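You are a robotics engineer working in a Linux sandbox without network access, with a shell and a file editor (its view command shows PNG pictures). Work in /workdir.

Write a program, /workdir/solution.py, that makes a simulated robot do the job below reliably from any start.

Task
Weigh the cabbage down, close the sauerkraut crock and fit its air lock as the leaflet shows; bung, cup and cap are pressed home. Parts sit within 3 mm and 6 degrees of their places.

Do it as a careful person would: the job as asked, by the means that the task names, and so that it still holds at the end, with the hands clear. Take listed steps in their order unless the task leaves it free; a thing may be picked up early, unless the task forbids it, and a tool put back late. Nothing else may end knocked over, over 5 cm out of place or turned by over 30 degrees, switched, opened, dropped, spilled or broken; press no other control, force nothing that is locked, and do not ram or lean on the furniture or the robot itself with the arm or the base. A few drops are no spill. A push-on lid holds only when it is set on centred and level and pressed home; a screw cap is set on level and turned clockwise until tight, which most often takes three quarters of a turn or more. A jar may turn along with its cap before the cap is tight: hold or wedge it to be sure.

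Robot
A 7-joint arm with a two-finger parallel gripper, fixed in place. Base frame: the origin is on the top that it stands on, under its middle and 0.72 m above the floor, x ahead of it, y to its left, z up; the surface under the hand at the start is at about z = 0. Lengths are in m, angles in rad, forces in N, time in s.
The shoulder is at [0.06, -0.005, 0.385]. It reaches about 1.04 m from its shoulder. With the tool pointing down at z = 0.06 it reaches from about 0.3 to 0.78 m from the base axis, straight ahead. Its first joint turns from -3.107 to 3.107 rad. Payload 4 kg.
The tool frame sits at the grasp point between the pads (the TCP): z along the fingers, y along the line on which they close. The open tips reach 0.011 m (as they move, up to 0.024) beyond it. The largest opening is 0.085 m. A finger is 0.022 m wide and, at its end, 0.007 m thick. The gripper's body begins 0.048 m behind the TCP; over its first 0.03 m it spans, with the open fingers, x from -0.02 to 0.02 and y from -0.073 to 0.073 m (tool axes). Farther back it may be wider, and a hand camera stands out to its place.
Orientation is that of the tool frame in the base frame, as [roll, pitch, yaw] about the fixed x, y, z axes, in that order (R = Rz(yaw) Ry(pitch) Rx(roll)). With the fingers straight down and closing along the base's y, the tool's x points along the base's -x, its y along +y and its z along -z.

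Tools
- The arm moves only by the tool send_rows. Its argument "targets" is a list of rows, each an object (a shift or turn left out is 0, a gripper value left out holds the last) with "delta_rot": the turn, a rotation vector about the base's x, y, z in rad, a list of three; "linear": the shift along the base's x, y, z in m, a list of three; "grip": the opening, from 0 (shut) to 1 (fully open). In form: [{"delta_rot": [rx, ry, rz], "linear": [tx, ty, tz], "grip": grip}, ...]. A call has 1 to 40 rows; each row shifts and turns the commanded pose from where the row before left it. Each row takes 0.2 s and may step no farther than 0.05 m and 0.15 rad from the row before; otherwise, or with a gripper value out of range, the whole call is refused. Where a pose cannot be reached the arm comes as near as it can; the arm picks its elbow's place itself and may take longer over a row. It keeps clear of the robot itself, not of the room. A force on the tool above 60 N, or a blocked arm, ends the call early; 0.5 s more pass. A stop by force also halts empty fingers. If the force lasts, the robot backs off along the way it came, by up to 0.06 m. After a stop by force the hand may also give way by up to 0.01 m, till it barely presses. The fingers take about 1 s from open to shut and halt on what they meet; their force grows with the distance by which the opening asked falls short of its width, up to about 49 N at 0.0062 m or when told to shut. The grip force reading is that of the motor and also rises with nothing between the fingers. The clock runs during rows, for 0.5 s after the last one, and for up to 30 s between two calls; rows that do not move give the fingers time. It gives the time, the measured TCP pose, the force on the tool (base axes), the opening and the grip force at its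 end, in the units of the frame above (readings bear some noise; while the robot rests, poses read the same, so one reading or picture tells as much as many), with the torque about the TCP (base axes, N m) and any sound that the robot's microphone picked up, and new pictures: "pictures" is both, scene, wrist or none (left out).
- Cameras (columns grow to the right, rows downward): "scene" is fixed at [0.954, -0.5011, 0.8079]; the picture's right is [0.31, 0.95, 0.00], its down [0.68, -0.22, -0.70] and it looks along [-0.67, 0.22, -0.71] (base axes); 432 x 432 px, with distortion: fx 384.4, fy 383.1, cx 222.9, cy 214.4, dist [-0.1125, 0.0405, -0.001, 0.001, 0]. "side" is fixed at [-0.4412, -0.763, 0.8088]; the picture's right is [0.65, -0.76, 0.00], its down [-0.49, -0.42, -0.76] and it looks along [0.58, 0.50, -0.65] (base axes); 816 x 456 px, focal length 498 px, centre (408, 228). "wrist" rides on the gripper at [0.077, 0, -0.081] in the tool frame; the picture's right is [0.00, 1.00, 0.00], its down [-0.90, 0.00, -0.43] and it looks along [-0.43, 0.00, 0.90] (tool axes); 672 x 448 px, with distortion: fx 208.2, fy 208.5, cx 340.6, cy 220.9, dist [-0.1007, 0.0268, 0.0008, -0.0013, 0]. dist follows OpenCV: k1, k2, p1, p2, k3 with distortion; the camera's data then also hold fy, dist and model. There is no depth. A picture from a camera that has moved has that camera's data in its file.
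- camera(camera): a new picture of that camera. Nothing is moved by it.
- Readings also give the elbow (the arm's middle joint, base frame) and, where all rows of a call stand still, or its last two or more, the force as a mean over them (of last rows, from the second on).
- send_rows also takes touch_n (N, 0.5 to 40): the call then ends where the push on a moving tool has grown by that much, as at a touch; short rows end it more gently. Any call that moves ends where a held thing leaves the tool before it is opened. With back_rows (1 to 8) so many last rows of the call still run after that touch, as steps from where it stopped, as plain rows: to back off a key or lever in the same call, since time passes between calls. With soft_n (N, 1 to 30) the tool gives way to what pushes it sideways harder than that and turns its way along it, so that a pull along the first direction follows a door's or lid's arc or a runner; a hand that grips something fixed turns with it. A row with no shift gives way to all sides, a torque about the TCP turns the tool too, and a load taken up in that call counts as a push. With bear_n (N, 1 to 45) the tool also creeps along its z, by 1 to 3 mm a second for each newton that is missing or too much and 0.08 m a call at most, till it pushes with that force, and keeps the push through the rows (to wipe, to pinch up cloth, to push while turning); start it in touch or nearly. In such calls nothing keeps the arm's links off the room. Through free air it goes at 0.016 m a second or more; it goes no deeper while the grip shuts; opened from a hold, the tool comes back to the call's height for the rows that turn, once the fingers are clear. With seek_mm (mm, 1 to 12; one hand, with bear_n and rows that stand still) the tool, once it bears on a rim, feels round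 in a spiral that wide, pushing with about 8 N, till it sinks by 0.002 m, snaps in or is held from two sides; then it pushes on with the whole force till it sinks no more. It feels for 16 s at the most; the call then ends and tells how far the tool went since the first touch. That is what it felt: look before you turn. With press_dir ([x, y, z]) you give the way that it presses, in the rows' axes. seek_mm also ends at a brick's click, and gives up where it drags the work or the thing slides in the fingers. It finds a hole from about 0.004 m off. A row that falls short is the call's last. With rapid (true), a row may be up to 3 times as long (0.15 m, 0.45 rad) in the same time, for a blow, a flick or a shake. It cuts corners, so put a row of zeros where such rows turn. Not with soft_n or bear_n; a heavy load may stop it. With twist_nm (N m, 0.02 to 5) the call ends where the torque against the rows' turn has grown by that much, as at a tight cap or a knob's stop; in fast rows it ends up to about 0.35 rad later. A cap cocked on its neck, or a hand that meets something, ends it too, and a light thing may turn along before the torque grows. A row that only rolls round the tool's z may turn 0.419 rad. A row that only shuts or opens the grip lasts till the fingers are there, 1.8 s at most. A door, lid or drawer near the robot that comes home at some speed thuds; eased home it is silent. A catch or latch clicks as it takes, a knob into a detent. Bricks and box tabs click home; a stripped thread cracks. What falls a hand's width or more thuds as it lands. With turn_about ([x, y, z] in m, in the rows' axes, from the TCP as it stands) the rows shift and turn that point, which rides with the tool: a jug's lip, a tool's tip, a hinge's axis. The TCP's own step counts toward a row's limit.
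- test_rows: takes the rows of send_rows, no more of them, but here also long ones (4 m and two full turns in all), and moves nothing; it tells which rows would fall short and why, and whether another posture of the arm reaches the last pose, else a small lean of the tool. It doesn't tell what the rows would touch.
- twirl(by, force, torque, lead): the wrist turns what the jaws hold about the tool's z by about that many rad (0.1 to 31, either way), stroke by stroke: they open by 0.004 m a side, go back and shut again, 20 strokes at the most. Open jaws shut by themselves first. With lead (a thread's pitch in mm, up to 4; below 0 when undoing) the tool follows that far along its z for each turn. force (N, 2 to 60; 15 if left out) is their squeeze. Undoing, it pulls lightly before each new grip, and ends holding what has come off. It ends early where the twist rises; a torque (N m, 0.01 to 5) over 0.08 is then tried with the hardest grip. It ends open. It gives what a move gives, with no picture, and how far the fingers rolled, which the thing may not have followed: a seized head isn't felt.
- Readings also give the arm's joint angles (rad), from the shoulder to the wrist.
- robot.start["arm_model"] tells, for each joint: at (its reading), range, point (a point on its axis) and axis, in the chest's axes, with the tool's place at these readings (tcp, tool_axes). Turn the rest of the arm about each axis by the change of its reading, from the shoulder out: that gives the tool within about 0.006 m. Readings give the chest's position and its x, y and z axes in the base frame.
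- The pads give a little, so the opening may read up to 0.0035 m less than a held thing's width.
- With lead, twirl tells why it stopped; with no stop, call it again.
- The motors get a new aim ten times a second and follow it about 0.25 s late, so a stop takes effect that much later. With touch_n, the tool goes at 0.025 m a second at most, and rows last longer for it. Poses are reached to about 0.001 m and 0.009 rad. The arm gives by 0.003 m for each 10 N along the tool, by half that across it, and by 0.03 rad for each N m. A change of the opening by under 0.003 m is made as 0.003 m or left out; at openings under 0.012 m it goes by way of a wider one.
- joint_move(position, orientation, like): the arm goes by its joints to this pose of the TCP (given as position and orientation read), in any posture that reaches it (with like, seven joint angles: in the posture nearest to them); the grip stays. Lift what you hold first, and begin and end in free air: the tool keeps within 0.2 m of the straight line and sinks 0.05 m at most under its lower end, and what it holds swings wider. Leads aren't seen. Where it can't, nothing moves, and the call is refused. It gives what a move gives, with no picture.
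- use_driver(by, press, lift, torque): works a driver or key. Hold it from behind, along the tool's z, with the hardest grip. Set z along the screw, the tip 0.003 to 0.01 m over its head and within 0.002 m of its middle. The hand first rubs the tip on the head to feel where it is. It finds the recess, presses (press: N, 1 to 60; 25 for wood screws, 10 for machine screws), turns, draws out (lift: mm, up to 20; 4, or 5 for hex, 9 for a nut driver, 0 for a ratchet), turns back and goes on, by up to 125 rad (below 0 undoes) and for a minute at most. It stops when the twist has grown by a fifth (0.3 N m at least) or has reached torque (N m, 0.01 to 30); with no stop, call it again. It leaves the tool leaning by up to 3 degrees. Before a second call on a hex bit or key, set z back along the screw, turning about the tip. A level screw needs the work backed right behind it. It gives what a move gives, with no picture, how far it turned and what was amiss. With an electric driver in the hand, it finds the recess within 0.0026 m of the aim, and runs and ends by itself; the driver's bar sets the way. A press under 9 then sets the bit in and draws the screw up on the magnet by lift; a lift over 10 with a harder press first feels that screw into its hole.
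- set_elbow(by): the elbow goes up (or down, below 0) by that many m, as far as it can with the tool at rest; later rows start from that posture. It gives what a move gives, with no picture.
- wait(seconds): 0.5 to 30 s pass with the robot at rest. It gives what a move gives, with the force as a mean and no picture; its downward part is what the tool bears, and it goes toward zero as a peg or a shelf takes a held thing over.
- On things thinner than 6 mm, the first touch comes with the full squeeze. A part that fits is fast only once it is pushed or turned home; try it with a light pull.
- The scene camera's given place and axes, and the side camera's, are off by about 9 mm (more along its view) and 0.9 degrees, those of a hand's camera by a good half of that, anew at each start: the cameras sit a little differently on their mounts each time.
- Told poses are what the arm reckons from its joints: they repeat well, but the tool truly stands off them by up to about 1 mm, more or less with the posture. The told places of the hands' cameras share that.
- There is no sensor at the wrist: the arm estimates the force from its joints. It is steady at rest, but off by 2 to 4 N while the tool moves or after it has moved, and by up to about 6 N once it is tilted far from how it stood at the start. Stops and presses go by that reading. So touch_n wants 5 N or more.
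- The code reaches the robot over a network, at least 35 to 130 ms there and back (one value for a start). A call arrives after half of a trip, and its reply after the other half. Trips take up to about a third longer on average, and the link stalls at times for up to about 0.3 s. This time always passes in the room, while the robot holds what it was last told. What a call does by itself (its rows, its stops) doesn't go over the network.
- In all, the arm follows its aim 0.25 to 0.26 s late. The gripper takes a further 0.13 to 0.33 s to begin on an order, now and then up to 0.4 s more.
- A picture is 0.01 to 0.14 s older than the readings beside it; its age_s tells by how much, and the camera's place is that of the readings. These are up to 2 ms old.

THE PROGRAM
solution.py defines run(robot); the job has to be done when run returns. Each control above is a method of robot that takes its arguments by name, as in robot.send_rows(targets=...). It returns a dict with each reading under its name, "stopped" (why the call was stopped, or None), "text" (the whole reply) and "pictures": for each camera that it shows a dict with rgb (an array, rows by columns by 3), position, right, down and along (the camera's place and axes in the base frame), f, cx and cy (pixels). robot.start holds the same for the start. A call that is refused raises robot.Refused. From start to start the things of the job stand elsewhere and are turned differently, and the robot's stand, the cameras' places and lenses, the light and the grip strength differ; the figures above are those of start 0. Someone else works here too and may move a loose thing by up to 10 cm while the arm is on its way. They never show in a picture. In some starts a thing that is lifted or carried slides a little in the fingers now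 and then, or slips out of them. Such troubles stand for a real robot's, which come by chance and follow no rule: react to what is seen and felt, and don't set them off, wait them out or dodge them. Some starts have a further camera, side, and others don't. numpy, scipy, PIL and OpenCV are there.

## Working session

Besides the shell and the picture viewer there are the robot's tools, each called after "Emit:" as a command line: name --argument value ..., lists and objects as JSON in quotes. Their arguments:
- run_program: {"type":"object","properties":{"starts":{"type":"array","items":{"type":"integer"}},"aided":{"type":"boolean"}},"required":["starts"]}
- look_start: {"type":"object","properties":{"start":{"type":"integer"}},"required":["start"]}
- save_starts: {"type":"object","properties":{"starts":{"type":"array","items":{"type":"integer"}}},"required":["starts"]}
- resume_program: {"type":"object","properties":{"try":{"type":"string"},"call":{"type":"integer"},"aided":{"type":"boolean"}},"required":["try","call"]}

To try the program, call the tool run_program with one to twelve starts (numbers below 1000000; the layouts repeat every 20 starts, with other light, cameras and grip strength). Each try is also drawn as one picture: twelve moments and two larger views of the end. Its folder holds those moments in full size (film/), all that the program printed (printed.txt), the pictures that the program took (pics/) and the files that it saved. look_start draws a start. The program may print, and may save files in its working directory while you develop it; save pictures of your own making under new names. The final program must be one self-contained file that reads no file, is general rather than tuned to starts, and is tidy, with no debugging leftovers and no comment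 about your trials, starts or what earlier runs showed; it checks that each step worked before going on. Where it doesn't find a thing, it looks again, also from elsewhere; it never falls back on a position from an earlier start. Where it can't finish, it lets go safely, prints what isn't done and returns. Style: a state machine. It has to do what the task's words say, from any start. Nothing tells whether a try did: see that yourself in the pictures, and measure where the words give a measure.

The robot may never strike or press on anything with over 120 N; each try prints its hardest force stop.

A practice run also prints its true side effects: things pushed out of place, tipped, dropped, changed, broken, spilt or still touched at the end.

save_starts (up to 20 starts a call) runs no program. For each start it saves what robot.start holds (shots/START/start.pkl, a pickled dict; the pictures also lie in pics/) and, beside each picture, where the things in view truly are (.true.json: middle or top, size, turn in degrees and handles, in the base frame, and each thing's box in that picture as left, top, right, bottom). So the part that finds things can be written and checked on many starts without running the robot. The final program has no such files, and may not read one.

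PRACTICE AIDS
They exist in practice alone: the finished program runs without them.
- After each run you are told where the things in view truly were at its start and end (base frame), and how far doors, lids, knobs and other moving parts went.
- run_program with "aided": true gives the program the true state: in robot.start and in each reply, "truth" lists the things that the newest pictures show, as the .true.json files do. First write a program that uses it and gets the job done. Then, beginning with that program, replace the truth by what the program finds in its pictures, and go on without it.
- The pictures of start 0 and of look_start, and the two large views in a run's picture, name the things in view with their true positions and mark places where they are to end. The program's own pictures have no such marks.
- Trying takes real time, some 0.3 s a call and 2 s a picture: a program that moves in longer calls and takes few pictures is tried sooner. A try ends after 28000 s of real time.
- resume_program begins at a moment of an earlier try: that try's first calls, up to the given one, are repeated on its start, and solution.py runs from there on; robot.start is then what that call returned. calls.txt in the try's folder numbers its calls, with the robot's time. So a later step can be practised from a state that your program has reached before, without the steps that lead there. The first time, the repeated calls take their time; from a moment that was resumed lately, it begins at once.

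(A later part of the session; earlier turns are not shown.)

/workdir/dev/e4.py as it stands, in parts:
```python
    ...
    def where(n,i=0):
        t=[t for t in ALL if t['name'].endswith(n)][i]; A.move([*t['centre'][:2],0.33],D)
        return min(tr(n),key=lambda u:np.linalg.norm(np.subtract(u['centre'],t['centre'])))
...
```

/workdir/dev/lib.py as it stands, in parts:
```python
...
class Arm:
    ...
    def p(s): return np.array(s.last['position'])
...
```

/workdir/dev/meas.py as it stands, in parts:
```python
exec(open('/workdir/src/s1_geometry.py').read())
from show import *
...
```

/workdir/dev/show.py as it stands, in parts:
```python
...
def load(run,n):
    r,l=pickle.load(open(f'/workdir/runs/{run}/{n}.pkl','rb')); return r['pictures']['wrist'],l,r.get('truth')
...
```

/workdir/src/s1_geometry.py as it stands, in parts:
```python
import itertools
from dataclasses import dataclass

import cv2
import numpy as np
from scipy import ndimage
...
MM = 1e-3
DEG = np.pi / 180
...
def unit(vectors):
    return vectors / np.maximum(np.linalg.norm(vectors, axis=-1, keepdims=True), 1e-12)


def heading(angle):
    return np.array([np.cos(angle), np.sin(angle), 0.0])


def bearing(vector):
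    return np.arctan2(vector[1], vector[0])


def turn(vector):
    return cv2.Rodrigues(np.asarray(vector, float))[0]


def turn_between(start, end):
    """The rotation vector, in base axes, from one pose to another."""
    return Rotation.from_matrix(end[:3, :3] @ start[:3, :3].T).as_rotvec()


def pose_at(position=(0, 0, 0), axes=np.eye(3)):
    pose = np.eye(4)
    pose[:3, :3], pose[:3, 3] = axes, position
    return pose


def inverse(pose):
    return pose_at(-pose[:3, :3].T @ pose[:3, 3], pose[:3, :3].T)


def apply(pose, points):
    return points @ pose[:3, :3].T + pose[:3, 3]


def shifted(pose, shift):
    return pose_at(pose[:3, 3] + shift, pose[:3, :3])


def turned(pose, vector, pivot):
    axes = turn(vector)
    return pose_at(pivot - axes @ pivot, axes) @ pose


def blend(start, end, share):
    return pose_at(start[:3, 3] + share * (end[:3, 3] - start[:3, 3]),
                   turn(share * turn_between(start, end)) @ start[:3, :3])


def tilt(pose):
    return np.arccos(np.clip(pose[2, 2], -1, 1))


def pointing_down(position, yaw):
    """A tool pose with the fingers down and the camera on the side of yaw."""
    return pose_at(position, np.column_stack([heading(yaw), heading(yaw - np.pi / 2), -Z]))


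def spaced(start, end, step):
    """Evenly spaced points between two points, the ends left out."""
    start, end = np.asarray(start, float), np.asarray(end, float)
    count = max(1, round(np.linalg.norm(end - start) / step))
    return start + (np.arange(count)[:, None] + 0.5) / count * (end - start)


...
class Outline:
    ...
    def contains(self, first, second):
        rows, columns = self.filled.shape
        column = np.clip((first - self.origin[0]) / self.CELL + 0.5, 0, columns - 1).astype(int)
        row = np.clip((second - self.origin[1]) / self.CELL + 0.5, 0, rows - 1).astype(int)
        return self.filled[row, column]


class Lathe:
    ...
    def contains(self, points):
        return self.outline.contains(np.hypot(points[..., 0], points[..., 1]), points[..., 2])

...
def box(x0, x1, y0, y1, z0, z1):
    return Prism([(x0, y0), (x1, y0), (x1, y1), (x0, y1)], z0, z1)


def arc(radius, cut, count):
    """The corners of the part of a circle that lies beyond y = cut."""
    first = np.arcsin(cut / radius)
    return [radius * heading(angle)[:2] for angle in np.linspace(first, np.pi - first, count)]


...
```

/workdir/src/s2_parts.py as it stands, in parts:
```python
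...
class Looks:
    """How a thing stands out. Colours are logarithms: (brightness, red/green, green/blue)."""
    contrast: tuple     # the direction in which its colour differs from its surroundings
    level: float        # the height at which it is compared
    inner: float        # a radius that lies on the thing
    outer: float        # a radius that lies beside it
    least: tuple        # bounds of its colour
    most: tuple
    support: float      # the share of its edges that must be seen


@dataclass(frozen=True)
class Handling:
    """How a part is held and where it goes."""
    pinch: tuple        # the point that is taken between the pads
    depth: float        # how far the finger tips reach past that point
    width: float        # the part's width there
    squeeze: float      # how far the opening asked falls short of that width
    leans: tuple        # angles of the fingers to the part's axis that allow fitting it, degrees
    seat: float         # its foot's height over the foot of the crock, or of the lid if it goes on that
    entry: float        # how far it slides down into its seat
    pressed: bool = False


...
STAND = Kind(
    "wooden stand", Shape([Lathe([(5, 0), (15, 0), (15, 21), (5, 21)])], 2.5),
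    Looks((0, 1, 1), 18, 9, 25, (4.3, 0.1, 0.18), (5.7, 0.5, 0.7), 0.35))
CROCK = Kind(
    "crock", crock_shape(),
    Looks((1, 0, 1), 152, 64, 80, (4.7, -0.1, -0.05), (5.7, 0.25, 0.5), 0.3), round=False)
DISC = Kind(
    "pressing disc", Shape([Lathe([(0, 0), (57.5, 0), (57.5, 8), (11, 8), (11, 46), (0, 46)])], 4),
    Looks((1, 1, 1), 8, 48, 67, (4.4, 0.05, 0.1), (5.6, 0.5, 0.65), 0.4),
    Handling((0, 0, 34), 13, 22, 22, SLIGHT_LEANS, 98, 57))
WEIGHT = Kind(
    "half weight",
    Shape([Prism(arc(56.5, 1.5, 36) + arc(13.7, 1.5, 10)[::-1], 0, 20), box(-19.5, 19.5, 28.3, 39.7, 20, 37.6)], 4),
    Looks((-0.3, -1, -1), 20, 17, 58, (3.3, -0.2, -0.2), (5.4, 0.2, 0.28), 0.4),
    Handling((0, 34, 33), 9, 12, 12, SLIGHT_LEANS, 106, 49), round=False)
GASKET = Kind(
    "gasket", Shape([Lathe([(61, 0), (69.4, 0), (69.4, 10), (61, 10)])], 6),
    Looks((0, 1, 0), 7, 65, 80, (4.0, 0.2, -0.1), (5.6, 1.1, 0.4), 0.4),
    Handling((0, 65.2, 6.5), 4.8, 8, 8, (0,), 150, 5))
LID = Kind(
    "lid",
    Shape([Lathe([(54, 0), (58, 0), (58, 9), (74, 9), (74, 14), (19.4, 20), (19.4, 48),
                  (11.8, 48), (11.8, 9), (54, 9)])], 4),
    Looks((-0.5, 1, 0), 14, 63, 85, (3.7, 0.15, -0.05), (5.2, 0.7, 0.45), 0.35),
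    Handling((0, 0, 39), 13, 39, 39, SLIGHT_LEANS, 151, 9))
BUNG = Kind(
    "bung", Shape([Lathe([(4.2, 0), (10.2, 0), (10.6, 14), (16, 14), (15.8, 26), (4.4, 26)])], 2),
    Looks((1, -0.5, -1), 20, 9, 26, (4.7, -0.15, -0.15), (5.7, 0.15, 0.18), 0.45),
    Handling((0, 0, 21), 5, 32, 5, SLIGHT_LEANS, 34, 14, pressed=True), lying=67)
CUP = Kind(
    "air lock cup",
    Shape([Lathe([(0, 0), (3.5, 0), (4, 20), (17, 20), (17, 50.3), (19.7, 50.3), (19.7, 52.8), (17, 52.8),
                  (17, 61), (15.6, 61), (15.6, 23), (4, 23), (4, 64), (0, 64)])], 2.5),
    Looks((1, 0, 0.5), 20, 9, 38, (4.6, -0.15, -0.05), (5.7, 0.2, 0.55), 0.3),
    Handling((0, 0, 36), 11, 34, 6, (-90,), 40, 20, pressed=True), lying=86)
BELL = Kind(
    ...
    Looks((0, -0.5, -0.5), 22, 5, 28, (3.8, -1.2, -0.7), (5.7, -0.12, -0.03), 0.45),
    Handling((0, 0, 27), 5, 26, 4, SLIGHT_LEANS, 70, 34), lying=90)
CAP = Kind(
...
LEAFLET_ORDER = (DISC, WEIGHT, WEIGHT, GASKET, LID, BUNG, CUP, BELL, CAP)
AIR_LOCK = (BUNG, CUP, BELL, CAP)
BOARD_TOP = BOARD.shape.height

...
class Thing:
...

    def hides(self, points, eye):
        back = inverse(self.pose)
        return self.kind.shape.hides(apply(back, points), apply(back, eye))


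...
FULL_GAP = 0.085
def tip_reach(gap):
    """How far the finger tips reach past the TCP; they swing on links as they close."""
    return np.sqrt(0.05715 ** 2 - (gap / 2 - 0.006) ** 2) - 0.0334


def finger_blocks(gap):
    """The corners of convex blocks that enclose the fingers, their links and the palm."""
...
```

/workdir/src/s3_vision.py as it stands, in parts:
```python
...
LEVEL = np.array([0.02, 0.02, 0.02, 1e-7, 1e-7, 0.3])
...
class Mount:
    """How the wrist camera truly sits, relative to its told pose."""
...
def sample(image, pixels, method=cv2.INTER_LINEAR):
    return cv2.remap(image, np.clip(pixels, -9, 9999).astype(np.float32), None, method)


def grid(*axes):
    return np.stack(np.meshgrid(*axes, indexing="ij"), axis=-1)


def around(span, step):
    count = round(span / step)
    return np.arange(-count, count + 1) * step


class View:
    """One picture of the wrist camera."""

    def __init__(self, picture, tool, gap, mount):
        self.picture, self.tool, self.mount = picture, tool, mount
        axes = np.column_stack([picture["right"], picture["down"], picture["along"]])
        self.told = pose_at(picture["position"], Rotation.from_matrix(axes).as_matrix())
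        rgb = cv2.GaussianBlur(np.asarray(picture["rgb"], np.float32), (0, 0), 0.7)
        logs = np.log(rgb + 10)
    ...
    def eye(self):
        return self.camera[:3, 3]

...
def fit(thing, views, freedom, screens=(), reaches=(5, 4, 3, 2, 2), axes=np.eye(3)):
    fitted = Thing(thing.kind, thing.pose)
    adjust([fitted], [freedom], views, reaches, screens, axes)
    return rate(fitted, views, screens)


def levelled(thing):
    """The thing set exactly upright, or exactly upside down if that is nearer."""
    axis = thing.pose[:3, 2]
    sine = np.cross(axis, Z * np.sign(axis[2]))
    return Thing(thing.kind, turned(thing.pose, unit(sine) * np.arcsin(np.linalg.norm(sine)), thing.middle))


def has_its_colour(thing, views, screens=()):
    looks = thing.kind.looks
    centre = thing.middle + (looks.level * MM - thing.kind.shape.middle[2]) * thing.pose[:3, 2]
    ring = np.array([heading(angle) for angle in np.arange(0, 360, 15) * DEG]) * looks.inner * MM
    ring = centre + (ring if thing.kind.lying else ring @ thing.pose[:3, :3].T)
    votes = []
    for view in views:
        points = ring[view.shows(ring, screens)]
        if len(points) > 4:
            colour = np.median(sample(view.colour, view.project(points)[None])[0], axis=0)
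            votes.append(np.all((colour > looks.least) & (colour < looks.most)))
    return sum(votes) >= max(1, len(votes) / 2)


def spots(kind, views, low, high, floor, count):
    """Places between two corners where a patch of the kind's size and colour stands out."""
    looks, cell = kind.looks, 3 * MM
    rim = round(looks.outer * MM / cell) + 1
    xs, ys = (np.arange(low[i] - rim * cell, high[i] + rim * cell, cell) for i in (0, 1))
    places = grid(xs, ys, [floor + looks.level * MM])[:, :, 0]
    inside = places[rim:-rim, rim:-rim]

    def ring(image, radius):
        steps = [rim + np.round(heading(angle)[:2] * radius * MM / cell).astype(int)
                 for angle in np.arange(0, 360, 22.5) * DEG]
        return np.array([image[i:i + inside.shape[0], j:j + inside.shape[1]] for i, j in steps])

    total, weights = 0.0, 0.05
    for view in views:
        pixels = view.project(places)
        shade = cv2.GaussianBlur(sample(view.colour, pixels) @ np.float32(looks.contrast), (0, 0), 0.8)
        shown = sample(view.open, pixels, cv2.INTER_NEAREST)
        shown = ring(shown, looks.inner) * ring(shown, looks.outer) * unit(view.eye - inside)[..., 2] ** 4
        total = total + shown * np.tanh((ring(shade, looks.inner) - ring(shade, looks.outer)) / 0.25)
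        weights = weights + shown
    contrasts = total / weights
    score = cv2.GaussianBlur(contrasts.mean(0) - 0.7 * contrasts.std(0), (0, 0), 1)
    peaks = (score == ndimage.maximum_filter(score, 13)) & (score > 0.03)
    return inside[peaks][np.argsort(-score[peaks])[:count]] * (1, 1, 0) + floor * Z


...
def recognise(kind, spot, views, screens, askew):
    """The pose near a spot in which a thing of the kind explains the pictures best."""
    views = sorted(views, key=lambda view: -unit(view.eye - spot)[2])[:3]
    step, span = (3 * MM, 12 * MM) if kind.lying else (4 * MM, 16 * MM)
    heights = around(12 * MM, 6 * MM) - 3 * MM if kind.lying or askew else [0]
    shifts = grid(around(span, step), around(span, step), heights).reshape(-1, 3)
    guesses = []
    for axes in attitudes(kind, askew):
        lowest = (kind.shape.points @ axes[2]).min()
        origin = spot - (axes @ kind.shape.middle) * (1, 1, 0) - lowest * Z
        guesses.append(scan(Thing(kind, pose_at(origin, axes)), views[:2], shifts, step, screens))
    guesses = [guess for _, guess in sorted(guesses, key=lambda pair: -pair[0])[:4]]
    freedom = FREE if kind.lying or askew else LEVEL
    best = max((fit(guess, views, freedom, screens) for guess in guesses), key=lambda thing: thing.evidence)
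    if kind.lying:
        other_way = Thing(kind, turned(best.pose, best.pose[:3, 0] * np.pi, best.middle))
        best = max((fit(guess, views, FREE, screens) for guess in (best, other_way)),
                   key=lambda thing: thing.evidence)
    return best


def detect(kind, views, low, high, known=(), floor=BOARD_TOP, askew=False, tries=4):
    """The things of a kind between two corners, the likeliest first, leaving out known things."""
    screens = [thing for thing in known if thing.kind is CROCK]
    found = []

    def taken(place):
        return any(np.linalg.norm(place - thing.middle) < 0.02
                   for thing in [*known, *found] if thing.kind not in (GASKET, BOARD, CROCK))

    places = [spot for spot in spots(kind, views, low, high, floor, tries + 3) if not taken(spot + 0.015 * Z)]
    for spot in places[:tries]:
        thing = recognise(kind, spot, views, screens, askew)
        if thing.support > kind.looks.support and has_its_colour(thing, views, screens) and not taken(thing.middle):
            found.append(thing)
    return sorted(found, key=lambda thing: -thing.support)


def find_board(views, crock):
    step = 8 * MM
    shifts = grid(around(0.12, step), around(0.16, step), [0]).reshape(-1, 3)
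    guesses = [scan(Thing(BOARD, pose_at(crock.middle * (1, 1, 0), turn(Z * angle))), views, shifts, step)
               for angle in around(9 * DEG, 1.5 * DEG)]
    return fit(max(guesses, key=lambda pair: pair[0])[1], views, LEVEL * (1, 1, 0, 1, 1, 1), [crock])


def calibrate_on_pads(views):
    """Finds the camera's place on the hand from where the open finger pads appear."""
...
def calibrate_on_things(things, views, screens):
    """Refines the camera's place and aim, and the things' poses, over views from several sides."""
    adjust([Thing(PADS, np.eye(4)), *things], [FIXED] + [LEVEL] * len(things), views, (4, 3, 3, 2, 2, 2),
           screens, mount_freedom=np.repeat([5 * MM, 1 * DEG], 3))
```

View /workdir/v/a.png

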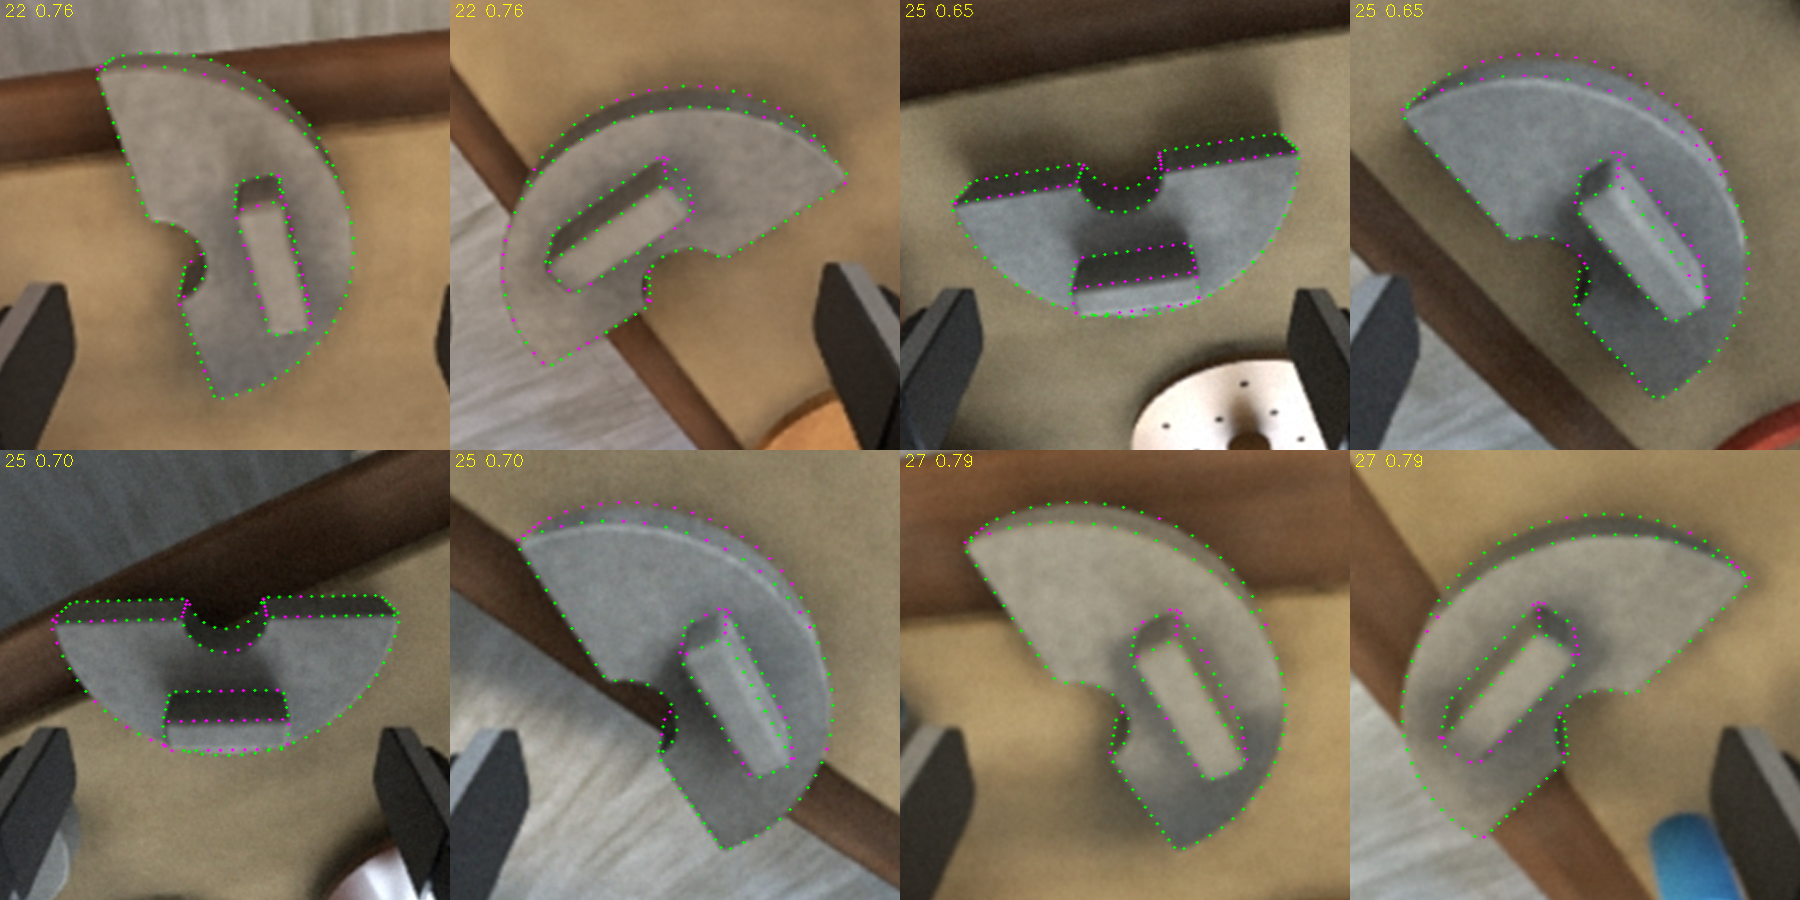

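```bash
cd /workdir/src; python3 - <<'E'
import re
def sub(f,a,b):
    s=open(f).read(); assert a in s,(f,a); open(f,'w').write(s.replace(a,b))
sub('s1_geometry.py','import itertools\nfrom dataclasses import dataclass\n','import itertools\nfrom dataclasses import dataclass\nfrom enum import Enum, auto\nfrom functools import cache, cached_property\n')
sub('s1_geometry.py','''    def hides(self, points, eye):
        """Whether the shape''','''    @cached_property
    def skin(self):
        """Points all over the surface."""
        low, high = self.points.min(0), self.points.max(0)
        cells = grid(*(np.arange(low[i] + 0.5 * MM, high[i], 2 * MM) for i in range(3)))
        filled = np.any([solid.contains(cells) for solid in self.solids], axis=0)
        return np.vstack([self.points, cells[filled & ~ndimage.binary_erosion(filled)] + 1.5 * MM * Z])

    def hides(self, points, eye):
        """Whether the shape''')
s=open('s3_vision.py').read()
g=s[s.index('def grid('):s.index('class View:')]
sub('s3_vision.py',g,''); sub('s1_geometry.py','def spaced(',g+'def spaced(')
sub('s2_parts.py','arc(56.5, 1.5, 36) + arc(13.7, 1.5, 10)[::-1], 0, 20), box(-19.5, 19.5, 28.3, 39.7, 20, 37.6)','arc(56.2, 1.5, 36) + arc(13.9, 1.5, 10)[::-1], 0, 19.8), box(-19.4, 19.4, 28.5, 39.5, 20, 37.4)')
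sub('s2_parts.py','20, 17, 58, (3.3','20, 15, 48, (3.3')
sub('s2_parts.py','Handling((0, 0, 36), 11, 34, 6, (-90,), 40','Handling((0, 0, 35), 11, 34, 6, (-90, -80, -100), 40')
sub('s2_parts.py','    pressed: bool = False\n','    rim: float = 0      # the height on the seated part at which the finger tips meet a rim\n    pressed: bool = False\n')
sub('s2_parts.py','(0,), 150, 5)','(0,), 150, 5, rim=5)')
sub('s2_parts.py','SLIGHT_LEANS, 70, 34)','SLIGHT_LEANS, 70, 34, rim=31)')
sub('s2_parts.py','BOARD_TOP =','LOOK_ALIKES = (BUNG, CUP, STAND)\nBOARD_TOP =')
sub('s3_vision.py','''        shade = cv2.GaussianBlur(sample(view.colour, pixels) @ np.float32(looks.contrast), (0, 0), 0.8)
''','''        colour = cv2.GaussianBlur(sample(view.colour, pixels), (0, 0), 0.8)
        shade = colour @ np.float32(looks.contrast)
        contrast = np.tanh((ring(shade, looks.inner) - ring(shade, looks.outer)) / 0.25)
''')
sub('s3_vision.py','shown * np.tanh((ring(shade, looks.inner) - ring(shade, looks.outer)) / 0.25)','shown * np.where(ring(looks.admits(colour), looks.inner), contrast, 0)')
sub('s3_vision.py','np.all((colour > looks.least) & (colour < looks.most))','looks.admits(colour)')
sub('s2_parts.py','''must be seen
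''','''must be seen

    def admits(self, colours):
        return np.all((colours > self.least) & (colours < self.most), axis=-1)
''')
sub('s3_vision.py','contrasts.mean(0) - 0.7 * contrasts.std(0)','contrasts.mean(0) - 0.5 * contrasts.std(0)')
sub('s3_vision.py','(4 * MM, 16 * MM)','(4 * MM, 28 * MM)')
s=open('s3_vision.py').read()
sub('s3_vision.py',s[s.index('def detect('):s.index('def find_board')],'''def identify(kind, spot, views, screens, askew=False):
    """The thing of this kind at a spot, or None if the pictures show something else there."""
    def plausible(thing):
        return thing.support > thing.kind.looks.support and has_its_colour(thing, views, screens)

    thing = recognise(kind, spot, views, screens, askew)
    if not plausible(thing):
        return None
    for other in LOOK_ALIKES if kind in LOOK_ALIKES else ():
        if other is not kind:
            rival = recognise(other, spot, views, screens, False)
            if rival.evidence > thing.evidence and plausible(rival):
                return None
    return thing


def detect(kind, views, low, high, screens=(), count=1, tries=6):
    """Up to count things of a kind on the board or table between two corners, the likeliest first."""
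    found = []
    for spot in spots(kind, views, low, high, BOARD_TOP, tries):
        thing = identify(kind, spot, views, screens)
        if thing:
            found = distinct(found + [thing])
            if len(found) >= count and found[count - 1].support > kind.looks.support + 0.2:
                break
    return found[:count]


def distinct(things):
    kept = []
    for thing in sorted(things, key=lambda thing: -thing.support):
        if all(np.linalg.norm(thing.middle - other.middle) > 0.04 for other in kept):
            kept.append(thing)
    return kept


''')
E
cat > s4_arm.py <<'E'
# --------------------------------------------------------------------------
# Room to move in
# --------------------------------------------------------------------------

CAMERA_PLACE = np.array([0.077, 0, -0.081])
TALLEST_LOOSE_PART = BOARD_TOP + LID.shape.height


@cache
def hand_points(gap_mm):
    """Points on the fingers, the gripper's body, the cameras and the wrist (tool frame)."""
    blocks = finger_blocks(gap_mm * MM)
    blocks.append(grid((0.04, 0.095), (-0.025, 0.025), (-0.11, -0.07)).reshape(-1, 3))
    blocks.append(grid((0.03, 0.08), (-0.05, 0.05), (-0.21, -0.14)).reshape(-1, 3))
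    lines = [spaced(start, end, 9 * MM) for block in blocks for start, end in itertools.combinations(block, 2)]
    rings = [0.052 * heading(angle * DEG) - back * Z
             for angle in range(0, 360, 12) for back in np.arange(0.075, 0.38, 0.02)]
    return np.vstack([*blocks, *lines, rings])


class Terrain:
    """A height map of the known things, with the space behind the board kept clear."""

    CELL = 2 * MM
    LOW, HIGH = np.array([-0.6, -0.8]), np.array([0.9, 0.4])

    def __init__(self, things):
        x, y = np.moveaxis(grid(*(np.arange(self.LOW[i], self.HIGH[i], self.CELL) for i in (0, 1))), -1, 0)
        leaflet_and_sill = np.clip(1.3 * (y + 0.1), 0, 0.42)
        robot_foot = 0.11 * ((np.abs(x) < 0.17) & (y > -0.11))
        worktop = 0.42 * (x < -0.42)
        self.height = np.maximum.reduce([leaflet_and_sill, robot_foot, worktop]).astype(np.float32)
        for thing in things:
            skin = apply(thing.pose, thing.kind.shape.skin)
            np.maximum.at(self.height, self.cells(skin), skin[:, 2].astype(np.float32))
        self.widened = {}

    def cells(self, points):
        index = ((points[..., :2] - self.LOW) / self.CELL + 0.5).astype(int)
        return tuple(np.moveaxis(np.clip(index, 0, np.array(self.height.shape) - 1), -1, 0))

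    def clearance(self, points, margin):
        """The least height of the points over everything within the margin to their sides."""
        if margin not in self.widened:
            size = 2 * round(margin / self.CELL) + 1
            self.widened[margin] = cv2.dilate(self.height, cv2.getStructuringElement(cv2.MORPH_ELLIPSE, (size, size)))
        return (points[:, 2] - self.widened[margin][self.cells(points)]).min()

    def crowding(self, points):
        """A cost that grows as things stand closer to the points; infinite if they are in the way."""
        for margin, cost in ((14 * MM, 0), (8 * MM, 0.4), (4 * MM, 1.2), (2 * MM, 3)):
            if self.clearance(points, margin) > 0.5 * MM:
                return cost
        return np.inf

    def headway(self, points):
        """How far the points must rise to travel safely."""
        return max(0, 0.02 - self.clearance(points, 22 * MM), TALLEST_LOOSE_PART + 0.012 - points[:, 2].min())

    def free_spots(self, near, count):
        """Roomy places on the board in easy reach, the best first."""
        bare = ndimage.binary_closing(np.abs(self.height - BOARD_TOP) < 3 * MM)
        places = grid(np.arange(-0.3, 0.6, 0.02), np.arange(-0.5, -0.1, 0.02), [BOARD_TOP]).reshape(-1, 3)
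        room = ndimage.distance_transform_edt(bare, self.CELL)[self.cells(places)]
        merit = (np.minimum(room, 0.09) - 0.05 * np.linalg.norm(places - near, axis=1)
                 - 0.25 * np.abs(np.linalg.norm(places - SHOULDER * (1, 1, 0), axis=1) - 0.46))
        best = []
        for place in places[np.argsort(-merit)]:
            if len(best) < count and all(np.linalg.norm(place - other) > 0.1 for other in best):
                best.append(place)
        return best


# --------------------------------------------------------------------------
# The arm
# --------------------------------------------------------------------------

SHOULDER = np.array([0.06, 0, 0.385])
UPPER_ARM, FOREARM, HAND = 0.4208, 0.3143, 0.3095
JOINT_LIMITS = np.array([3.05, 2.2, 3.05, 2.53, 3.05, 2.04, 3.05])
JOINT_MARGINS = np.array([0.1, 0.1, 0.1, 0.012, 0.2, 0.12, 0.2])
TRAVEL_LEAN = 20 * DEG


class Trouble(Exception):
    """A step did not go as planned."""


def wrapped(angles):
    return (angles + np.pi) % (2 * np.pi) - np.pi


def zyz_angles(axes):
    """Both sets of turns about z, y and z that give the axes."""
    first, second = bearing(axes[:, 2]), np.arccos(np.clip(axes[2, 2], -1, 1))
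    third = bearing((turn(-Y * second) @ turn(-Z * first) @ axes)[:, 0])
    return np.array([first, second, third]), wrapped(np.array([first + np.pi, -second, third + np.pi]))


def lean_of(tool):
    """The level rotation vector that leans the fingers from straight down to where they point."""
    return unit(np.cross(-Z, tool[:3, 2])) * (np.pi - tilt(tool))


def postures(tool):
    """The (cost, joint angles) of the elbow-up postures that reach a tool pose."""
    wrist = tool[:3, 3] - HAND * tool[:3, 2] - SHOULDER
    span = np.linalg.norm(wrist)
    if not 0.2 < span < UPPER_ARM + FOREARM - 0.012:
        return
    bend = np.arccos((span ** 2 - UPPER_ARM ** 2 - FOREARM ** 2) / (2 * UPPER_ARM * FOREARM))
    pitch = np.arccos(wrist[2] / span) - np.arctan2(FOREARM * np.sin(bend), UPPER_ARM + FOREARM * np.cos(bend))
    swivels = around(45 * DEG, 15 * DEG) if np.pi - tilt(tool) > TRAVEL_LEAN + DEG else [0]
    for swivel in swivels:
        upper = turn(unit(wrist) * swivel) @ turn(Z * bearing(wrist)) @ turn(Y * pitch)
        shoulder = min(zyz_angles(upper), key=lambda angles: abs(angles[2])) * (1, 1, -1)
        for angles in zyz_angles((upper @ turn(Y * bend)).T @ tool[:3, :3] * (-1, -1, 1)):
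            joints = np.array([*shoulder, bend, *angles * (-1, 1, -1)])
            spare = JOINT_LIMITS - np.abs(joints)
            if np.all(spare > JOINT_MARGINS):
                cramped = np.maximum(0, 0.5 - spare[4:]).sum() + max(0, 0.25 - joints[5])
                yield 1.5 * swivel ** 2 + 0.3 * joints[4] ** 2 + 0.02 * joints[6] ** 2 + 2 * cramped, joints


def strain(tool):
    """The cost of the easiest posture for a tool pose; infinite if it is out of reach."""
    return min((cost for cost, _ in postures(tool)), default=np.inf)


def straightened(tool):
    """The tool pose with its lean cut down to the one that the hand travels with."""
    lean = lean_of(tool)
    return turned(tool, -unit(lean) * max(0, np.linalg.norm(lean) - TRAVEL_LEAN), tool[:3, 3])


def way_between(start, end):
    """Poses along a straight line; the hand turns the way round that its last joint allows."""
    def coordinates(tool):
        lean, outward = lean_of(tool), bearing(tool[:3, 3] - HAND * tool[:3, 2] - SHOULDER)
        return np.array([*tool[:3, 3], *lean, outward + wrapped(bearing(turn(-lean) @ tool[:3, 0]) - outward)])

    first, last = coordinates(start), coordinates(end)
    count = int(max(np.linalg.norm((last - first)[:3]) / 0.03, np.linalg.norm((last - first)[3:]) / 0.13)) + 2
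    return [turned(pointing_down(row[:3], row[6]), row[3:6], row[:3]) for row in np.linspace(first, last, count)]


class Arm:
    """Moves the robot, and raises Trouble when a move is cut short or the held part is lost."""

    def __init__(self, robot):
        self.robot, self.reading = robot, robot.start
        self.mount = Mount()
        self.terrain = Terrain([])
        self.held = None    # the part in the fingers, posed in the tool frame
        self.asked_gap = FULL_GAP
        self.snapped = False

    @property
    def pose(self):
        return pose_at(self.reading["position"], Rotation.from_euler("xyz", self.reading["orientation"]).as_matrix())

    @property
    def gap(self):
        return self.reading["finger_gap"]

    @property
    def push(self):
        return self.reading["wrist_force"][2]

    @property
    def gripping(self):
        return self.gap > self.asked_gap + 0.4 * MM and self.reading["finger_force"] > 3

    def note(self, reading):
        self.reading = reading
        self.snapped |= any(sound in str(reading.get("heard")) for sound in ("snap", "click"))
        if self.held and not self.gripping:
            lost, self.held = self.held, None
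            raise Trouble(f"the {lost.kind.name} slipped out of the fingers")

    def send(self, rows, **options):
        self.note(self.robot.send_rows(targets=rows, **options))

    def outline(self, tool):
        """Points on the hand and the held part, with the tool at a pose."""
        points = hand_points(round(self.gap / MM))
        if self.held:
            points = np.vstack([points, apply(self.held.pose, self.held.kind.shape.points)])
        return apply(tool, points)

    def look(self):
        self.send([{}], pictures="wrist")
        return View(self.reading["pictures"]["wrist"], self.pose, self.gap, self.mount)

    def grip(self, gap):
        self.held, self.asked_gap = None, min(gap, FULL_GAP)
        if abs(self.gap - self.asked_gap) > 0.5 * MM:
            self.send([{"grip": float(self.asked_gap / FULL_GAP)}])

    def follow(self, poses, step=0.04, **options):
        """Goes straight from pose to pose; tells whether it got to the end without a stop."""
        rows = []
        for start, end in itertools.pairwise([self.pose, *poses]):
            shift, spin = end[:3, 3] - start[:3, 3], turn_between(start, end)
            count = int(max(np.linalg.norm(shift) / step, np.linalg.norm(spin) / 0.145)) + 1
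            rows += [{"linear": (shift / count).tolist(), "delta_rot": (spin / count).tolist()}] * count
        for first in range(0, len(rows), 40):
            self.send(rows[first:first + 40], **options)
            if self.reading["stopped"]:
                return False
        return True

    def is_at(self, tool):
        return (np.linalg.norm(tool[:3, 3] - self.pose[:3, 3]) < 5 * MM
                and np.linalg.norm(turn_between(self.pose, tool)) < 2.5 * DEG)

    def settle(self, tool):
        """Trims away the small error that a move leaves."""
        for _ in range(4):
            error = (tool[:3, 3] - self.pose[:3, 3]) * (1, 1, 0.6)
            if np.linalg.norm(error) < 0.4 * MM and np.linalg.norm(turn_between(self.pose, tool)) < 0.6 * DEG:
                return
            self.follow([blend(self.pose, tool, 0.85)], 5 * MM)

    def lower(self, tool, step=4.5 * MM):
        """Moves to a pose unless the hand touches something first; tells whether it did."""
        return not self.follow([tool], step, touch_n=8)

    def rise(self, height):
        if height > 2 * MM:
            self.follow([shifted(self.pose, Z * height)], 0.025)

    def bear(self, force, **options):
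        """Pushes down with a force, then takes the push off again."""
        self.send([{}] * 6, bear_n=force, press_dir=[0, 0, -1], **options)
        self.unload()

    def unload(self):
        give = (0.14 + 0.14 * self.pose[2, 2] ** 2) * MM
        for _ in range(5):
            if self.push > 6:
                self.send([{"linear": [0, 0, float(give * (self.push - 2))]}])

    def move_joints(self, tool, like):
        """Goes to a pose in the posture nearest to the given one, if the arm finds a way."""
        axes = tool[:3, :3]
        yaw = bearing(axes[:, 0])
        rest = turn(-Z * yaw) @ axes
        angles = np.array([np.arctan2(-rest[1, 2], rest[1, 1]), np.arctan2(-rest[2, 0], rest[0, 0]), yaw])
        try:
            self.note(self.robot.joint_move(position=tool[:3, 3].tolist(), orientation=angles.tolist(),
                                            like=like.tolist()))
        except self.robot.Refused:
            pass

    def swing(self, tool):
        """Turns the hand about the TCP, high enough and in stages, into the easiest posture."""
        start = self.pose
        shares = np.linspace(0, 1, int(np.linalg.norm(turn_between(start, tool)) / (36 * DEG)) + 2)
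        lift = max(self.terrain.headway(self.outline(blend(start, tool, share))) for share in shares) + 0.015
        self.rise(lift)
        start, tool = shifted(start, Z * lift), shifted(tool, Z * lift)
        first = np.array(self.reading["joint angles"])
        _, last = min(postures(tool), key=lambda option: option[0], default=(0, first))
        for share in shares[1:]:
            self.move_joints(blend(start, tool, share), first + share * (last - first))
            if self.reading["stopped"]:
                break
        if not self.is_at(tool):
            raise Trouble("the arm could not swing the hand round")

    def travel(self, target):
        """Goes over everything in the way to a pose, or to the lowest safe pose above it."""
        if np.pi - tilt(self.pose) > TRAVEL_LEAN + 3 * DEG or self.twisted():
            self.swing(straightened(self.pose))
        way = way_between(self.pose, straightened(target))
        heights = np.array([tool[2, 3] + self.terrain.headway(self.outline(tool)) for tool in way])
        last = heights[-1]
        heights = np.minimum(np.maximum.accumulate(heights), np.maximum.accumulate(heights[::-1])[::-1])
        apart = np.abs(np.arange(len(way))[:, None] - np.arange(len(way)))
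        heights = (heights - 0.035 * np.maximum(apart - 1, 0)).max(1)
        poses = [shifted(tool, Z * (height - tool[2, 3])) for tool, height in zip(way + way[-1:], [*heights, last])]
        if not self.follow([poses[0], *poses[:-1], *poses[-2:]], 0.048) or not self.is_at(poses[-1]):
            raise Trouble("the arm did not get where it was sent")
        if np.pi - tilt(target) > TRAVEL_LEAN:
            self.swing(pose_at(poses[-1][:3, 3], target[:3, :3]))

    def twisted(self):
        """Whether elbow or wrist have wandered far from the easiest posture."""
        joints = np.array(self.reading["joint angles"])
        _, easiest = min(postures(self.pose), key=lambda option: option[0], default=(0, joints))
        return np.abs(joints - easiest).max() > 0.8


E
cat > s5_plan.py <<'E'
# --------------------------------------------------------------------------
# Choosing grasps and viewpoints
# --------------------------------------------------------------------------

FINGER_ROOM = 14 * MM
STEEPEST_PICK = 62 * DEG


@dataclass
class Transfer:
    """One pick and place of a part."""
    cost: float
    pick: np.ndarray    # the tool's pose when it takes the part
    goal: np.ndarray    # the part's pose when it is let go
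    final: bool         # whether that is its seat, not a rest on the board


def open_gap(kind):
    return kind.handling.width * MM + FINGER_ROOM


def grasp_pose(kind, lean, side):
    """The tool's pose in the part's frame; the fingers close along the part's y."""
    handling = kind.handling
    axes = turn(Z * side * DEG) @ turn(Y * lean * DEG) @ np.diag([1.0, -1, -1])
    back = tip_reach(handling.width * MM) - handling.depth * MM
    return pose_at(np.array(handling.pinch) * MM - back * axes[:, 2], axes)


def spun(kind, pose):
    """The poses of a part that differ only by a turn about its own axis."""
    if not kind.round:
        return [pose]
    level = bearing(pose[2, :3]) if np.sin(tilt(pose)) > 0.05 else 0
    return [pose @ pose_at(axes=turn(Z * (level + angle * DEG))) for angle in range(0, 360, 15)]


def best_spin(kind, pose, grasp, terrain, whim, seated=False):
    """The (cost, part pose) at which the hand is best off with a grasp; seats are known to have room."""
    best = np.inf, pose
    for option in spun(kind, pose):
        tool = option @ grasp
        lean = np.pi - tilt(tool)
        if seated:
            cost = terrain.crowding(apply(tool, hand_points(0)[hand_points(0)[:, 2] < -0.065]))
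        elif lean < STEEPEST_PICK:
            cost = lean ** 2 + terrain.crowding(apply(tool, hand_points(round(open_gap(kind) / MM))))
        else:
            continue
        cost += whim()
        if cost < best[0]:
            cost += (strain(tool) + strain(shifted(tool, 0.08 * Z))) / 2
            best = min(best, (cost, option), key=lambda pair: pair[0])
    return best


def rests(kind, spot):
    """The poses in which a part can be left on the board at a spot."""
    tilts = [] if kind is CUP else [np.eye(3)]
    if kind.lying:
        tilts += [turn(heading(angle * DEG) * kind.lying * DEG) for angle in range(0, 360, 45)]
    elif not kind.round:
        tilts += [turn(Z * angle * DEG) for angle in (90, 180, 270)]
    return [standing_at(kind, spot, axes) for axes in tilts]


def plan_transfer(part, seat, terrain, whim):
    """The way straight to the seat or else the first of up to two rests that turn the part over."""
    kind = part.kind
    sides = (0, 180) if any(kind.handling.pinch[:2]) else (0,)
    fitting = list(itertools.product(kind.handling.leans, sides))
    turning = fitting + [(lean, 0) for lean in range(-170, 181, 10) if kind.lying]
    if kind is CUP:
        turning = [(lean, 0) for lean, _ in turning if abs(lean) >= 80]
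    poses = [part.pose, seat]

    @cache
    def stance(index, hold):
        return best_spin(kind, poses[index], grasp_pose(kind, *hold), terrain, whim, seated=index == 1)

    def transfer(start, end):
        holds = [hold for hold in (fitting if end == 1 else turning) if stance(start, hold)[0] < np.inf]
        options = [Transfer(stance(start, hold)[0] + stance(end, hold)[0],
                            stance(start, hold)[1] @ grasp_pose(kind, *hold), stance(end, hold)[1], end == 1)
                   for hold in holds]
        return min(options, key=lambda option: option.cost, default=Transfer(np.inf, None, None, False))

    direct = transfer(0, 1)
    if direct.cost < np.inf:
        return direct
    for spot in terrain.free_spots(part.middle, 3):
        stops = range(len(poses), len(poses) + len(rests(kind, spot)))
        poses += rests(kind, spot)
        finish = {stop: transfer(stop, 1).cost for stop in stops}
        onward = {stop: min(finish[stop], *(3 + transfer(stop, other).cost + finish[other] for other in stops))
                  for stop in stops}
        best = min(stops, key=lambda stop: transfer(0, stop).cost + onward[stop])
        if transfer(0, best).cost + onward[best] < np.inf:
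            return transfer(0, best)
    raise Trouble(f"there is no way to take hold of the {kind.name} as it lies")


def viewpoints(place, radius, arm, screens, whim):
    """Two tool poses from which the camera sees a place closely and from different sides."""
    ring = place + radius * np.array([heading(angle * DEG) for angle in range(0, 360, 30)])
    outward = bearing(place - SHOULDER)
    beyond_reach = max(0, np.linalg.norm((place - SHOULDER)[:2]) - 0.69)
    options = []
    for angle, back in itertools.product(around(150 * DEG, 30 * DEG), (0, 0.03)):
        over = place + (0.05 + 0.3 * radius) * Z + back * heading(outward + angle)
        tool = turned(pointing_down(over, outward + angle), heading(outward - np.pi / 2) * beyond_reach / HAND, place)
        lift = arm.terrain.headway(arm.outline(tool))
        tool = shifted(tool, lift * Z)
        hidden = sum(screen.hides(ring, apply(tool, CAMERA_PLACE)).mean() for screen in screens)
        options.append((10 * (lift + back) + 4 * hidden + strain(tool) + whim(), angle, tool))
    now = wrapped(bearing(arm.pose[:3, 0]) - outward)
    pairs = [(first[0] + second[0] + 0.05 * abs(first[1] - now), first[2], second[2])
             for first, second in itertools.permutations(options, 2) if 100 < abs(first[1] - second[1]) / DEG < 140]
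    return min(pairs, key=lambda pair: pair[0])[1:]


E
cat > s6_job.py <<'E'
# --------------------------------------------------------------------------
# The job, as a state machine
# --------------------------------------------------------------------------

WORK_AREA = np.array([-0.38, -0.54]), np.array([0.76, -0.07])
SWEEPS = (  # x of each stop, y, z, the side of the camera
    ((0.55, 0.33, 0.1, -0.13), -0.31, 0.34, -90 * DEG),
    ((0.6, 0.42, 0.26, 0.03, -0.18), -0.28, 0.27, -70 * DEG),
    ((0.55, 0.38, 0.2, 0.0, -0.15), -0.36, 0.3, -115 * DEG))
MOST_SETBACKS = 8   # for each part
MOST_RESTS = 6


class State(Enum):
    SURVEY = auto()
    LOCATE = auto()
    GRASP = auto()
    CARRY = auto()
    SET_DOWN = auto()
    INSERT = auto()
    PRESS = auto()
    INSPECT = auto()
    RECOVER = auto()
    LEAVE = auto()
    END = auto()


def sideways(first, second):
    return np.linalg.norm((first - second)[:2])


class Job:
    """Each state's method does one step, checks it and returns the next state."""

    def __init__(self, robot):
        self.arm = Arm(robot)
        self.crock = self.board = None
        self.loose = []     # things seen on the board or table
        self.fitted = []    # parts in their seats, in the leaflet's order
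        self.leads = []     # places at which to look for the next part
        self.part = self.transfer = None
        self.views = []
        self.sweeps = self.setbacks = self.rests = 0
        self.chance = np.random.default_rng(0)

    def run(self):
        state = State.SURVEY
        while state is not State.END:
            try:
                state = getattr(self, state.name.lower())()
            except (Trouble, self.arm.robot.Refused) as trouble:
                print(f"{state.name.lower()}: {trouble}")
                self.setbacks += 1
                if state is State.LEAVE:
                    break
                state = State.RECOVER if self.setbacks < MOST_SETBACKS else State.LEAVE
        missing = [kind.name for kind in LEAFLET_ORDER[len(self.fitted):]]
        print("Not done: " + ", ".join(missing) if missing else "The crock is closed and its air lock is fitted.")

    # ---- what the states share

    @property
    def kind(self):
        return LEAFLET_ORDER[len(self.fitted)]

    def whim(self):
        """A little noise on the planner's costs, so that a retry goes about it differently."""
        return self.chance.uniform(0, 0.3 * min(self.setbacks, 4))

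    def fitted_part(self, kind):
        return next((thing for thing in self.fitted if thing.kind is kind), None)

    def map_terrain(self, *further):
        things = [self.board, self.crock, *self.loose, *self.fitted, *further]
        self.arm.terrain = Terrain([thing for thing in things if thing])

    def seat(self, index):
        """The pose in which the leaflet's part of this index belongs."""
        kind = LEAFLET_ORDER[index]
        base = self.fitted_part(LID) if kind in AIR_LOCK else self.crock
        axes = self.crock.pose[:3, :3]
        if kind is WEIGHT:
            first = self.fitted_part(WEIGHT)
            side = first.pose[:3, 1] * (1 if index == LEAFLET_ORDER.index(WEIGHT) else -1) if first else Y
            axes = axes if axes[:, 1] @ side > 0 else turn(Z * np.pi) @ axes
        return pose_at(base.pose[:3, 3] + kind.handling.seat * MM * Z, axes)

    def look_from(self, tools):
        views = []
        for tool in tools:
            self.arm.travel(tool)
            views.append(self.arm.look())
        return views

    def look_at_crock(self, angles, top):
        place = self.crock.pose[:3, 3] * (1, 1, 0) + max(0.235, top + 0.04) * Z
        outward = bearing(place - SHOULDER)
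        if wrapped(bearing(self.arm.pose[:3, 0]) - outward) > 0:
            angles = angles[::-1]
        return self.look_from(pointing_down(place, outward + angle * DEG) for angle in angles)

    def clear_hand(self):
        """Lifts the empty hand straight up, out of everything, and opens it."""
        arm = self.arm
        if arm.gap < open_gap(self.kind) and arm.terrain.headway(arm.outline(arm.pose)) > 0 and arm.gripping:
            arm.grip(open_gap(self.kind))
        arm.rise(arm.terrain.headway(np.vstack([arm.outline(arm.pose), apply(arm.pose, hand_points(85))])))
        arm.grip(FULL_GAP)

    def let_go(self):
        """Opens the fingers a little, notes where the part was left and clears the hand."""
        arm = self.arm
        self.part = Thing(self.kind, arm.pose @ arm.held.pose)
        arm.grip(max(arm.gap, self.kind.handling.width * MM) + 11 * MM)
        self.leads = [self.part.middle]
        self.map_terrain(self.part)
        self.clear_hand()

    # ---- finding things

    def survey(self):
        """Sweeps the camera over the table and notes where everything is."""
        stops, y, z, yaw = SWEEPS[self.sweeps % len(SWEEPS)]
        self.sweeps += 1
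        if self.arm.pose[0, 3] < np.mean(stops):
            stops = stops[::-1]
        self.arm.grip(FULL_GAP)
        views = self.look_from(pointing_down((x, y, z), yaw) for x in stops)
        if self.board:
            self.follow_crock(views)
        else:
            self.first_bearings(views)
        wanted = [*LEAFLET_ORDER[len(self.fitted):], STAND]
        self.loose = [thing for kind in dict.fromkeys(wanted)
                      for thing in detect(kind, views, *WORK_AREA, [self.crock], wanted.count(kind))]
        self.map_terrain()
        self.leads = [thing.middle for thing in self.loose if thing.kind is self.kind]
        guesses = [spot + 0.015 * Z for spot in spots(self.kind, views, *WORK_AREA, BOARD_TOP, 3)]
        self.leads += [place for place in [*guesses[:1], self.crock.middle, *guesses[1:]]
                       if all(sideways(place, lead) > 0.04 for lead in self.leads)]
        return State.LOCATE

    def first_bearings(self, views):
        """Finds crock and board, and calibrates the camera on the fingers and the large parts."""
        calibrate_on_pads(views)
        crocks = detect(CROCK, views, *WORK_AREA, tries=3)
        if not crocks:
            raise Trouble("the crock is not in sight")
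        self.crock = crocks[0]
        self.map_terrain()
        landmarks = [thing for kind in (LID, DISC, GASKET) for thing in detect(kind, views, *WORK_AREA, crocks)]
        close = self.look_at_crock((-120, 0, 120), 0)
        calibrate_on_things(crocks + landmarks, views + close, crocks)
        self.crock = recognise(CROCK, self.crock.pose[:3, 3], close, (), False)
        self.board = find_board(views, self.crock)

    def follow_crock(self, views):
        """Finds the crock again, with all that is in it, if it has been moved."""
        top = self.fitted_part(LID) or self.crock
        found = [identify(top.kind, spot, views, ()) for spot in spots(top.kind, views, *WORK_AREA, top.pose[2, 3], 4)]
        now = distinct([fit(top, views, LEVEL), *filter(None, found)])[0]
        if sideways(now.middle, top.middle) > 3 * MM:
            shift = (now.middle - top.middle) * (1, 1, 0)
            for thing in [self.crock, *self.fitted]:
                thing.pose = shifted(thing.pose, shift)
            self.map_terrain()
            self.measure_crock(self.look_at_crock((-60, 60), 0))

    def measure_crock(self, views, *further):
        """Measures the lid afresh, or the crock while it has none."""
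        top = self.fitted_part(LID) or self.crock
        screens = [thing for thing in [*self.fitted, *further] if thing is not top]
        now = fit(top, views, LEVEL * (1, 1, 1, 1, 1, 0), screens)
        if now.support < 0.8 * top.kind.looks.support:
            raise Trouble(f"the {top.kind.name} is not where it was")
        top.pose = now.pose

    def locate(self):
        """Looks closely at the next lead, and measures the part if it is there."""
        if not self.leads:
            raise Trouble(f"the {self.kind.name} is not where it was looked for")
        kind, place = self.kind, self.leads.pop(0)
        if sideways(place, self.crock.middle) < 0.07:
            found = self.locate_on_crock()
        else:
            place = place * (1, 1, 0) + min(place[2], 0.035) * Z
            self.views = self.look_from(viewpoints(place, kind.shape.radius, self.arm, [self.crock], self.whim))
            found = identify(kind, place * (1, 1, 0) + BOARD_TOP * Z, self.views, [self.crock])
            if not found or found.support < kind.looks.support + 0.2:
                nearby = detect(kind, self.views, place - 0.15, place + 0.15, [self.crock], tries=3)
                found = next(iter(distinct([*filter(None, [found]), *nearby])), None)
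            self.loose = [thing for thing in self.loose if thing.kind is not kind
                          or (kind is WEIGHT and sideways(thing.middle, (found.middle if found else place)) > 0.03)]
            if found and sideways(found.middle, place) > 0.025:
                self.leads.insert(0, found.middle)
                return State.LOCATE
        if not found:
            return State.LOCATE
        if np.sin(tilt(found.pose)) < np.sin(7 * DEG) and kind.lying:
            found = fit(levelled(found), self.views, LEVEL, [self.crock], (3, 2, 2))
        self.part = found
        return State.GRASP

    def locate_on_crock(self):
        """Looks for the part at any height in or on the crock."""
        kind, centre = self.kind, self.crock.middle
        top = max(apply(thing.pose, thing.kind.shape.points)[:, 2].max() for thing in [self.crock, *self.fitted])
        self.views = self.look_at_crock((-60, 60), top + kind.shape.height)
        floors = np.arange(min(self.seat(len(self.fitted))[2, 3], 0.175), top + 0.012, 0.02)
        found = [identify(kind, spot, self.views, [self.crock], askew=True) for floor in floors
                 for spot in spots(kind, self.views, centre - 0.08, centre + 0.08, floor, 1)]
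        found = [thing for thing in filter(None, found)
                 if all(np.linalg.norm(thing.middle - other.middle) > 0.012 for other in self.fitted
                        if other.kind is kind)]
        return next(iter(distinct(found)), None)

    # ---- moving parts

    def grasp(self):
        """Lowers the open fingers round the part, sees that it is still there, and grips it."""
        arm, part, handling = self.arm, self.part, self.kind.handling
        self.leads = [part.middle]
        self.map_terrain()
        self.transfer = plan_transfer(part, self.seat(len(self.fitted)), arm.terrain, self.whim)
        pick = self.transfer.pick
        self.map_terrain(part)
        arm.grip(open_gap(self.kind))
        arm.travel(pick)
        if arm.lower(pick) and arm.pose[2, 3] > pick[2, 3] + 2 * MM:
            raise Trouble(f"the fingers met something on their way down to the {self.kind.name}")
        arm.settle(pick)
        view = arm.look()
        seen = fit(part, [view], LEVEL * 0.05, [self.crock], (3, 2, 2))
        if seen.support < 0.7 * self.kind.looks.support:
            raise Trouble(f"the {self.kind.name} is no longer between the fingers")
        arm.grip((handling.width - handling.squeeze) * MM)
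        if not arm.gripping or not -6 < arm.gap / MM - handling.width < 7:
            arm.grip(open_gap(self.kind))
            raise Trouble(f"the fingers did not close on the {self.kind.name}")
        off_plan = (inverse(arm.pose) @ pick)[:3, 3] * (1, 0, 1)
        arm.held = Thing(self.kind, shifted(inverse(pick) @ part.pose, off_plan))
        self.map_terrain()
        return State.CARRY

    def tool_at_goal(self):
        """The tool pose that puts the held part at its goal, with the least turn from the plan."""
        return self.transfer.goal @ inverse(self.arm.held.pose)

    def carry(self):
        return State.END


def run(robot):
    Job(robot).run()
E
python3 - <<'E'
import numpy as np,json
c=json.load(open('/workdir/start0/pics/000_side.json'))
def bp(u,v,z):
    d=np.array(c['along'])+(u-c['cx'])/c['f']*np.array(c['right'])+(v-c['cy'])/c['f']*np.array(c['down']);p=np.array(c['position']);return (p+d*(z-p[2])/d[2]).round(3)
for z in (0.08,0.1): print([bp(*q,z) for q in ((187,215),(361,227),(283,280))])
print([bp(100,405,z) for z in (0.15,0.18)],bp(66,408,0.18), bp(620,205,0),bp(500,370,0))
E
```

```text
[array([-0.095,  0.214,  0.08 ]), array([ 0.138, -0.123,  0.08 ]), array([-0.081, -0.121,  0.08 ])]
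[array([-0.105,  0.187,  0.1  ]), array([ 0.122, -0.14 ,  0.1  ]), array([-0.091, -0.138,  0.1  ])]
[array([-0.443, -0.18 ,  0.15 ]), array([-0.443, -0.206,  0.18 ])] [-0.475 -0.176  0.18 ] [ 0.713 -0.507  0.   ] [ 0.078 -0.542  0.   ]
```

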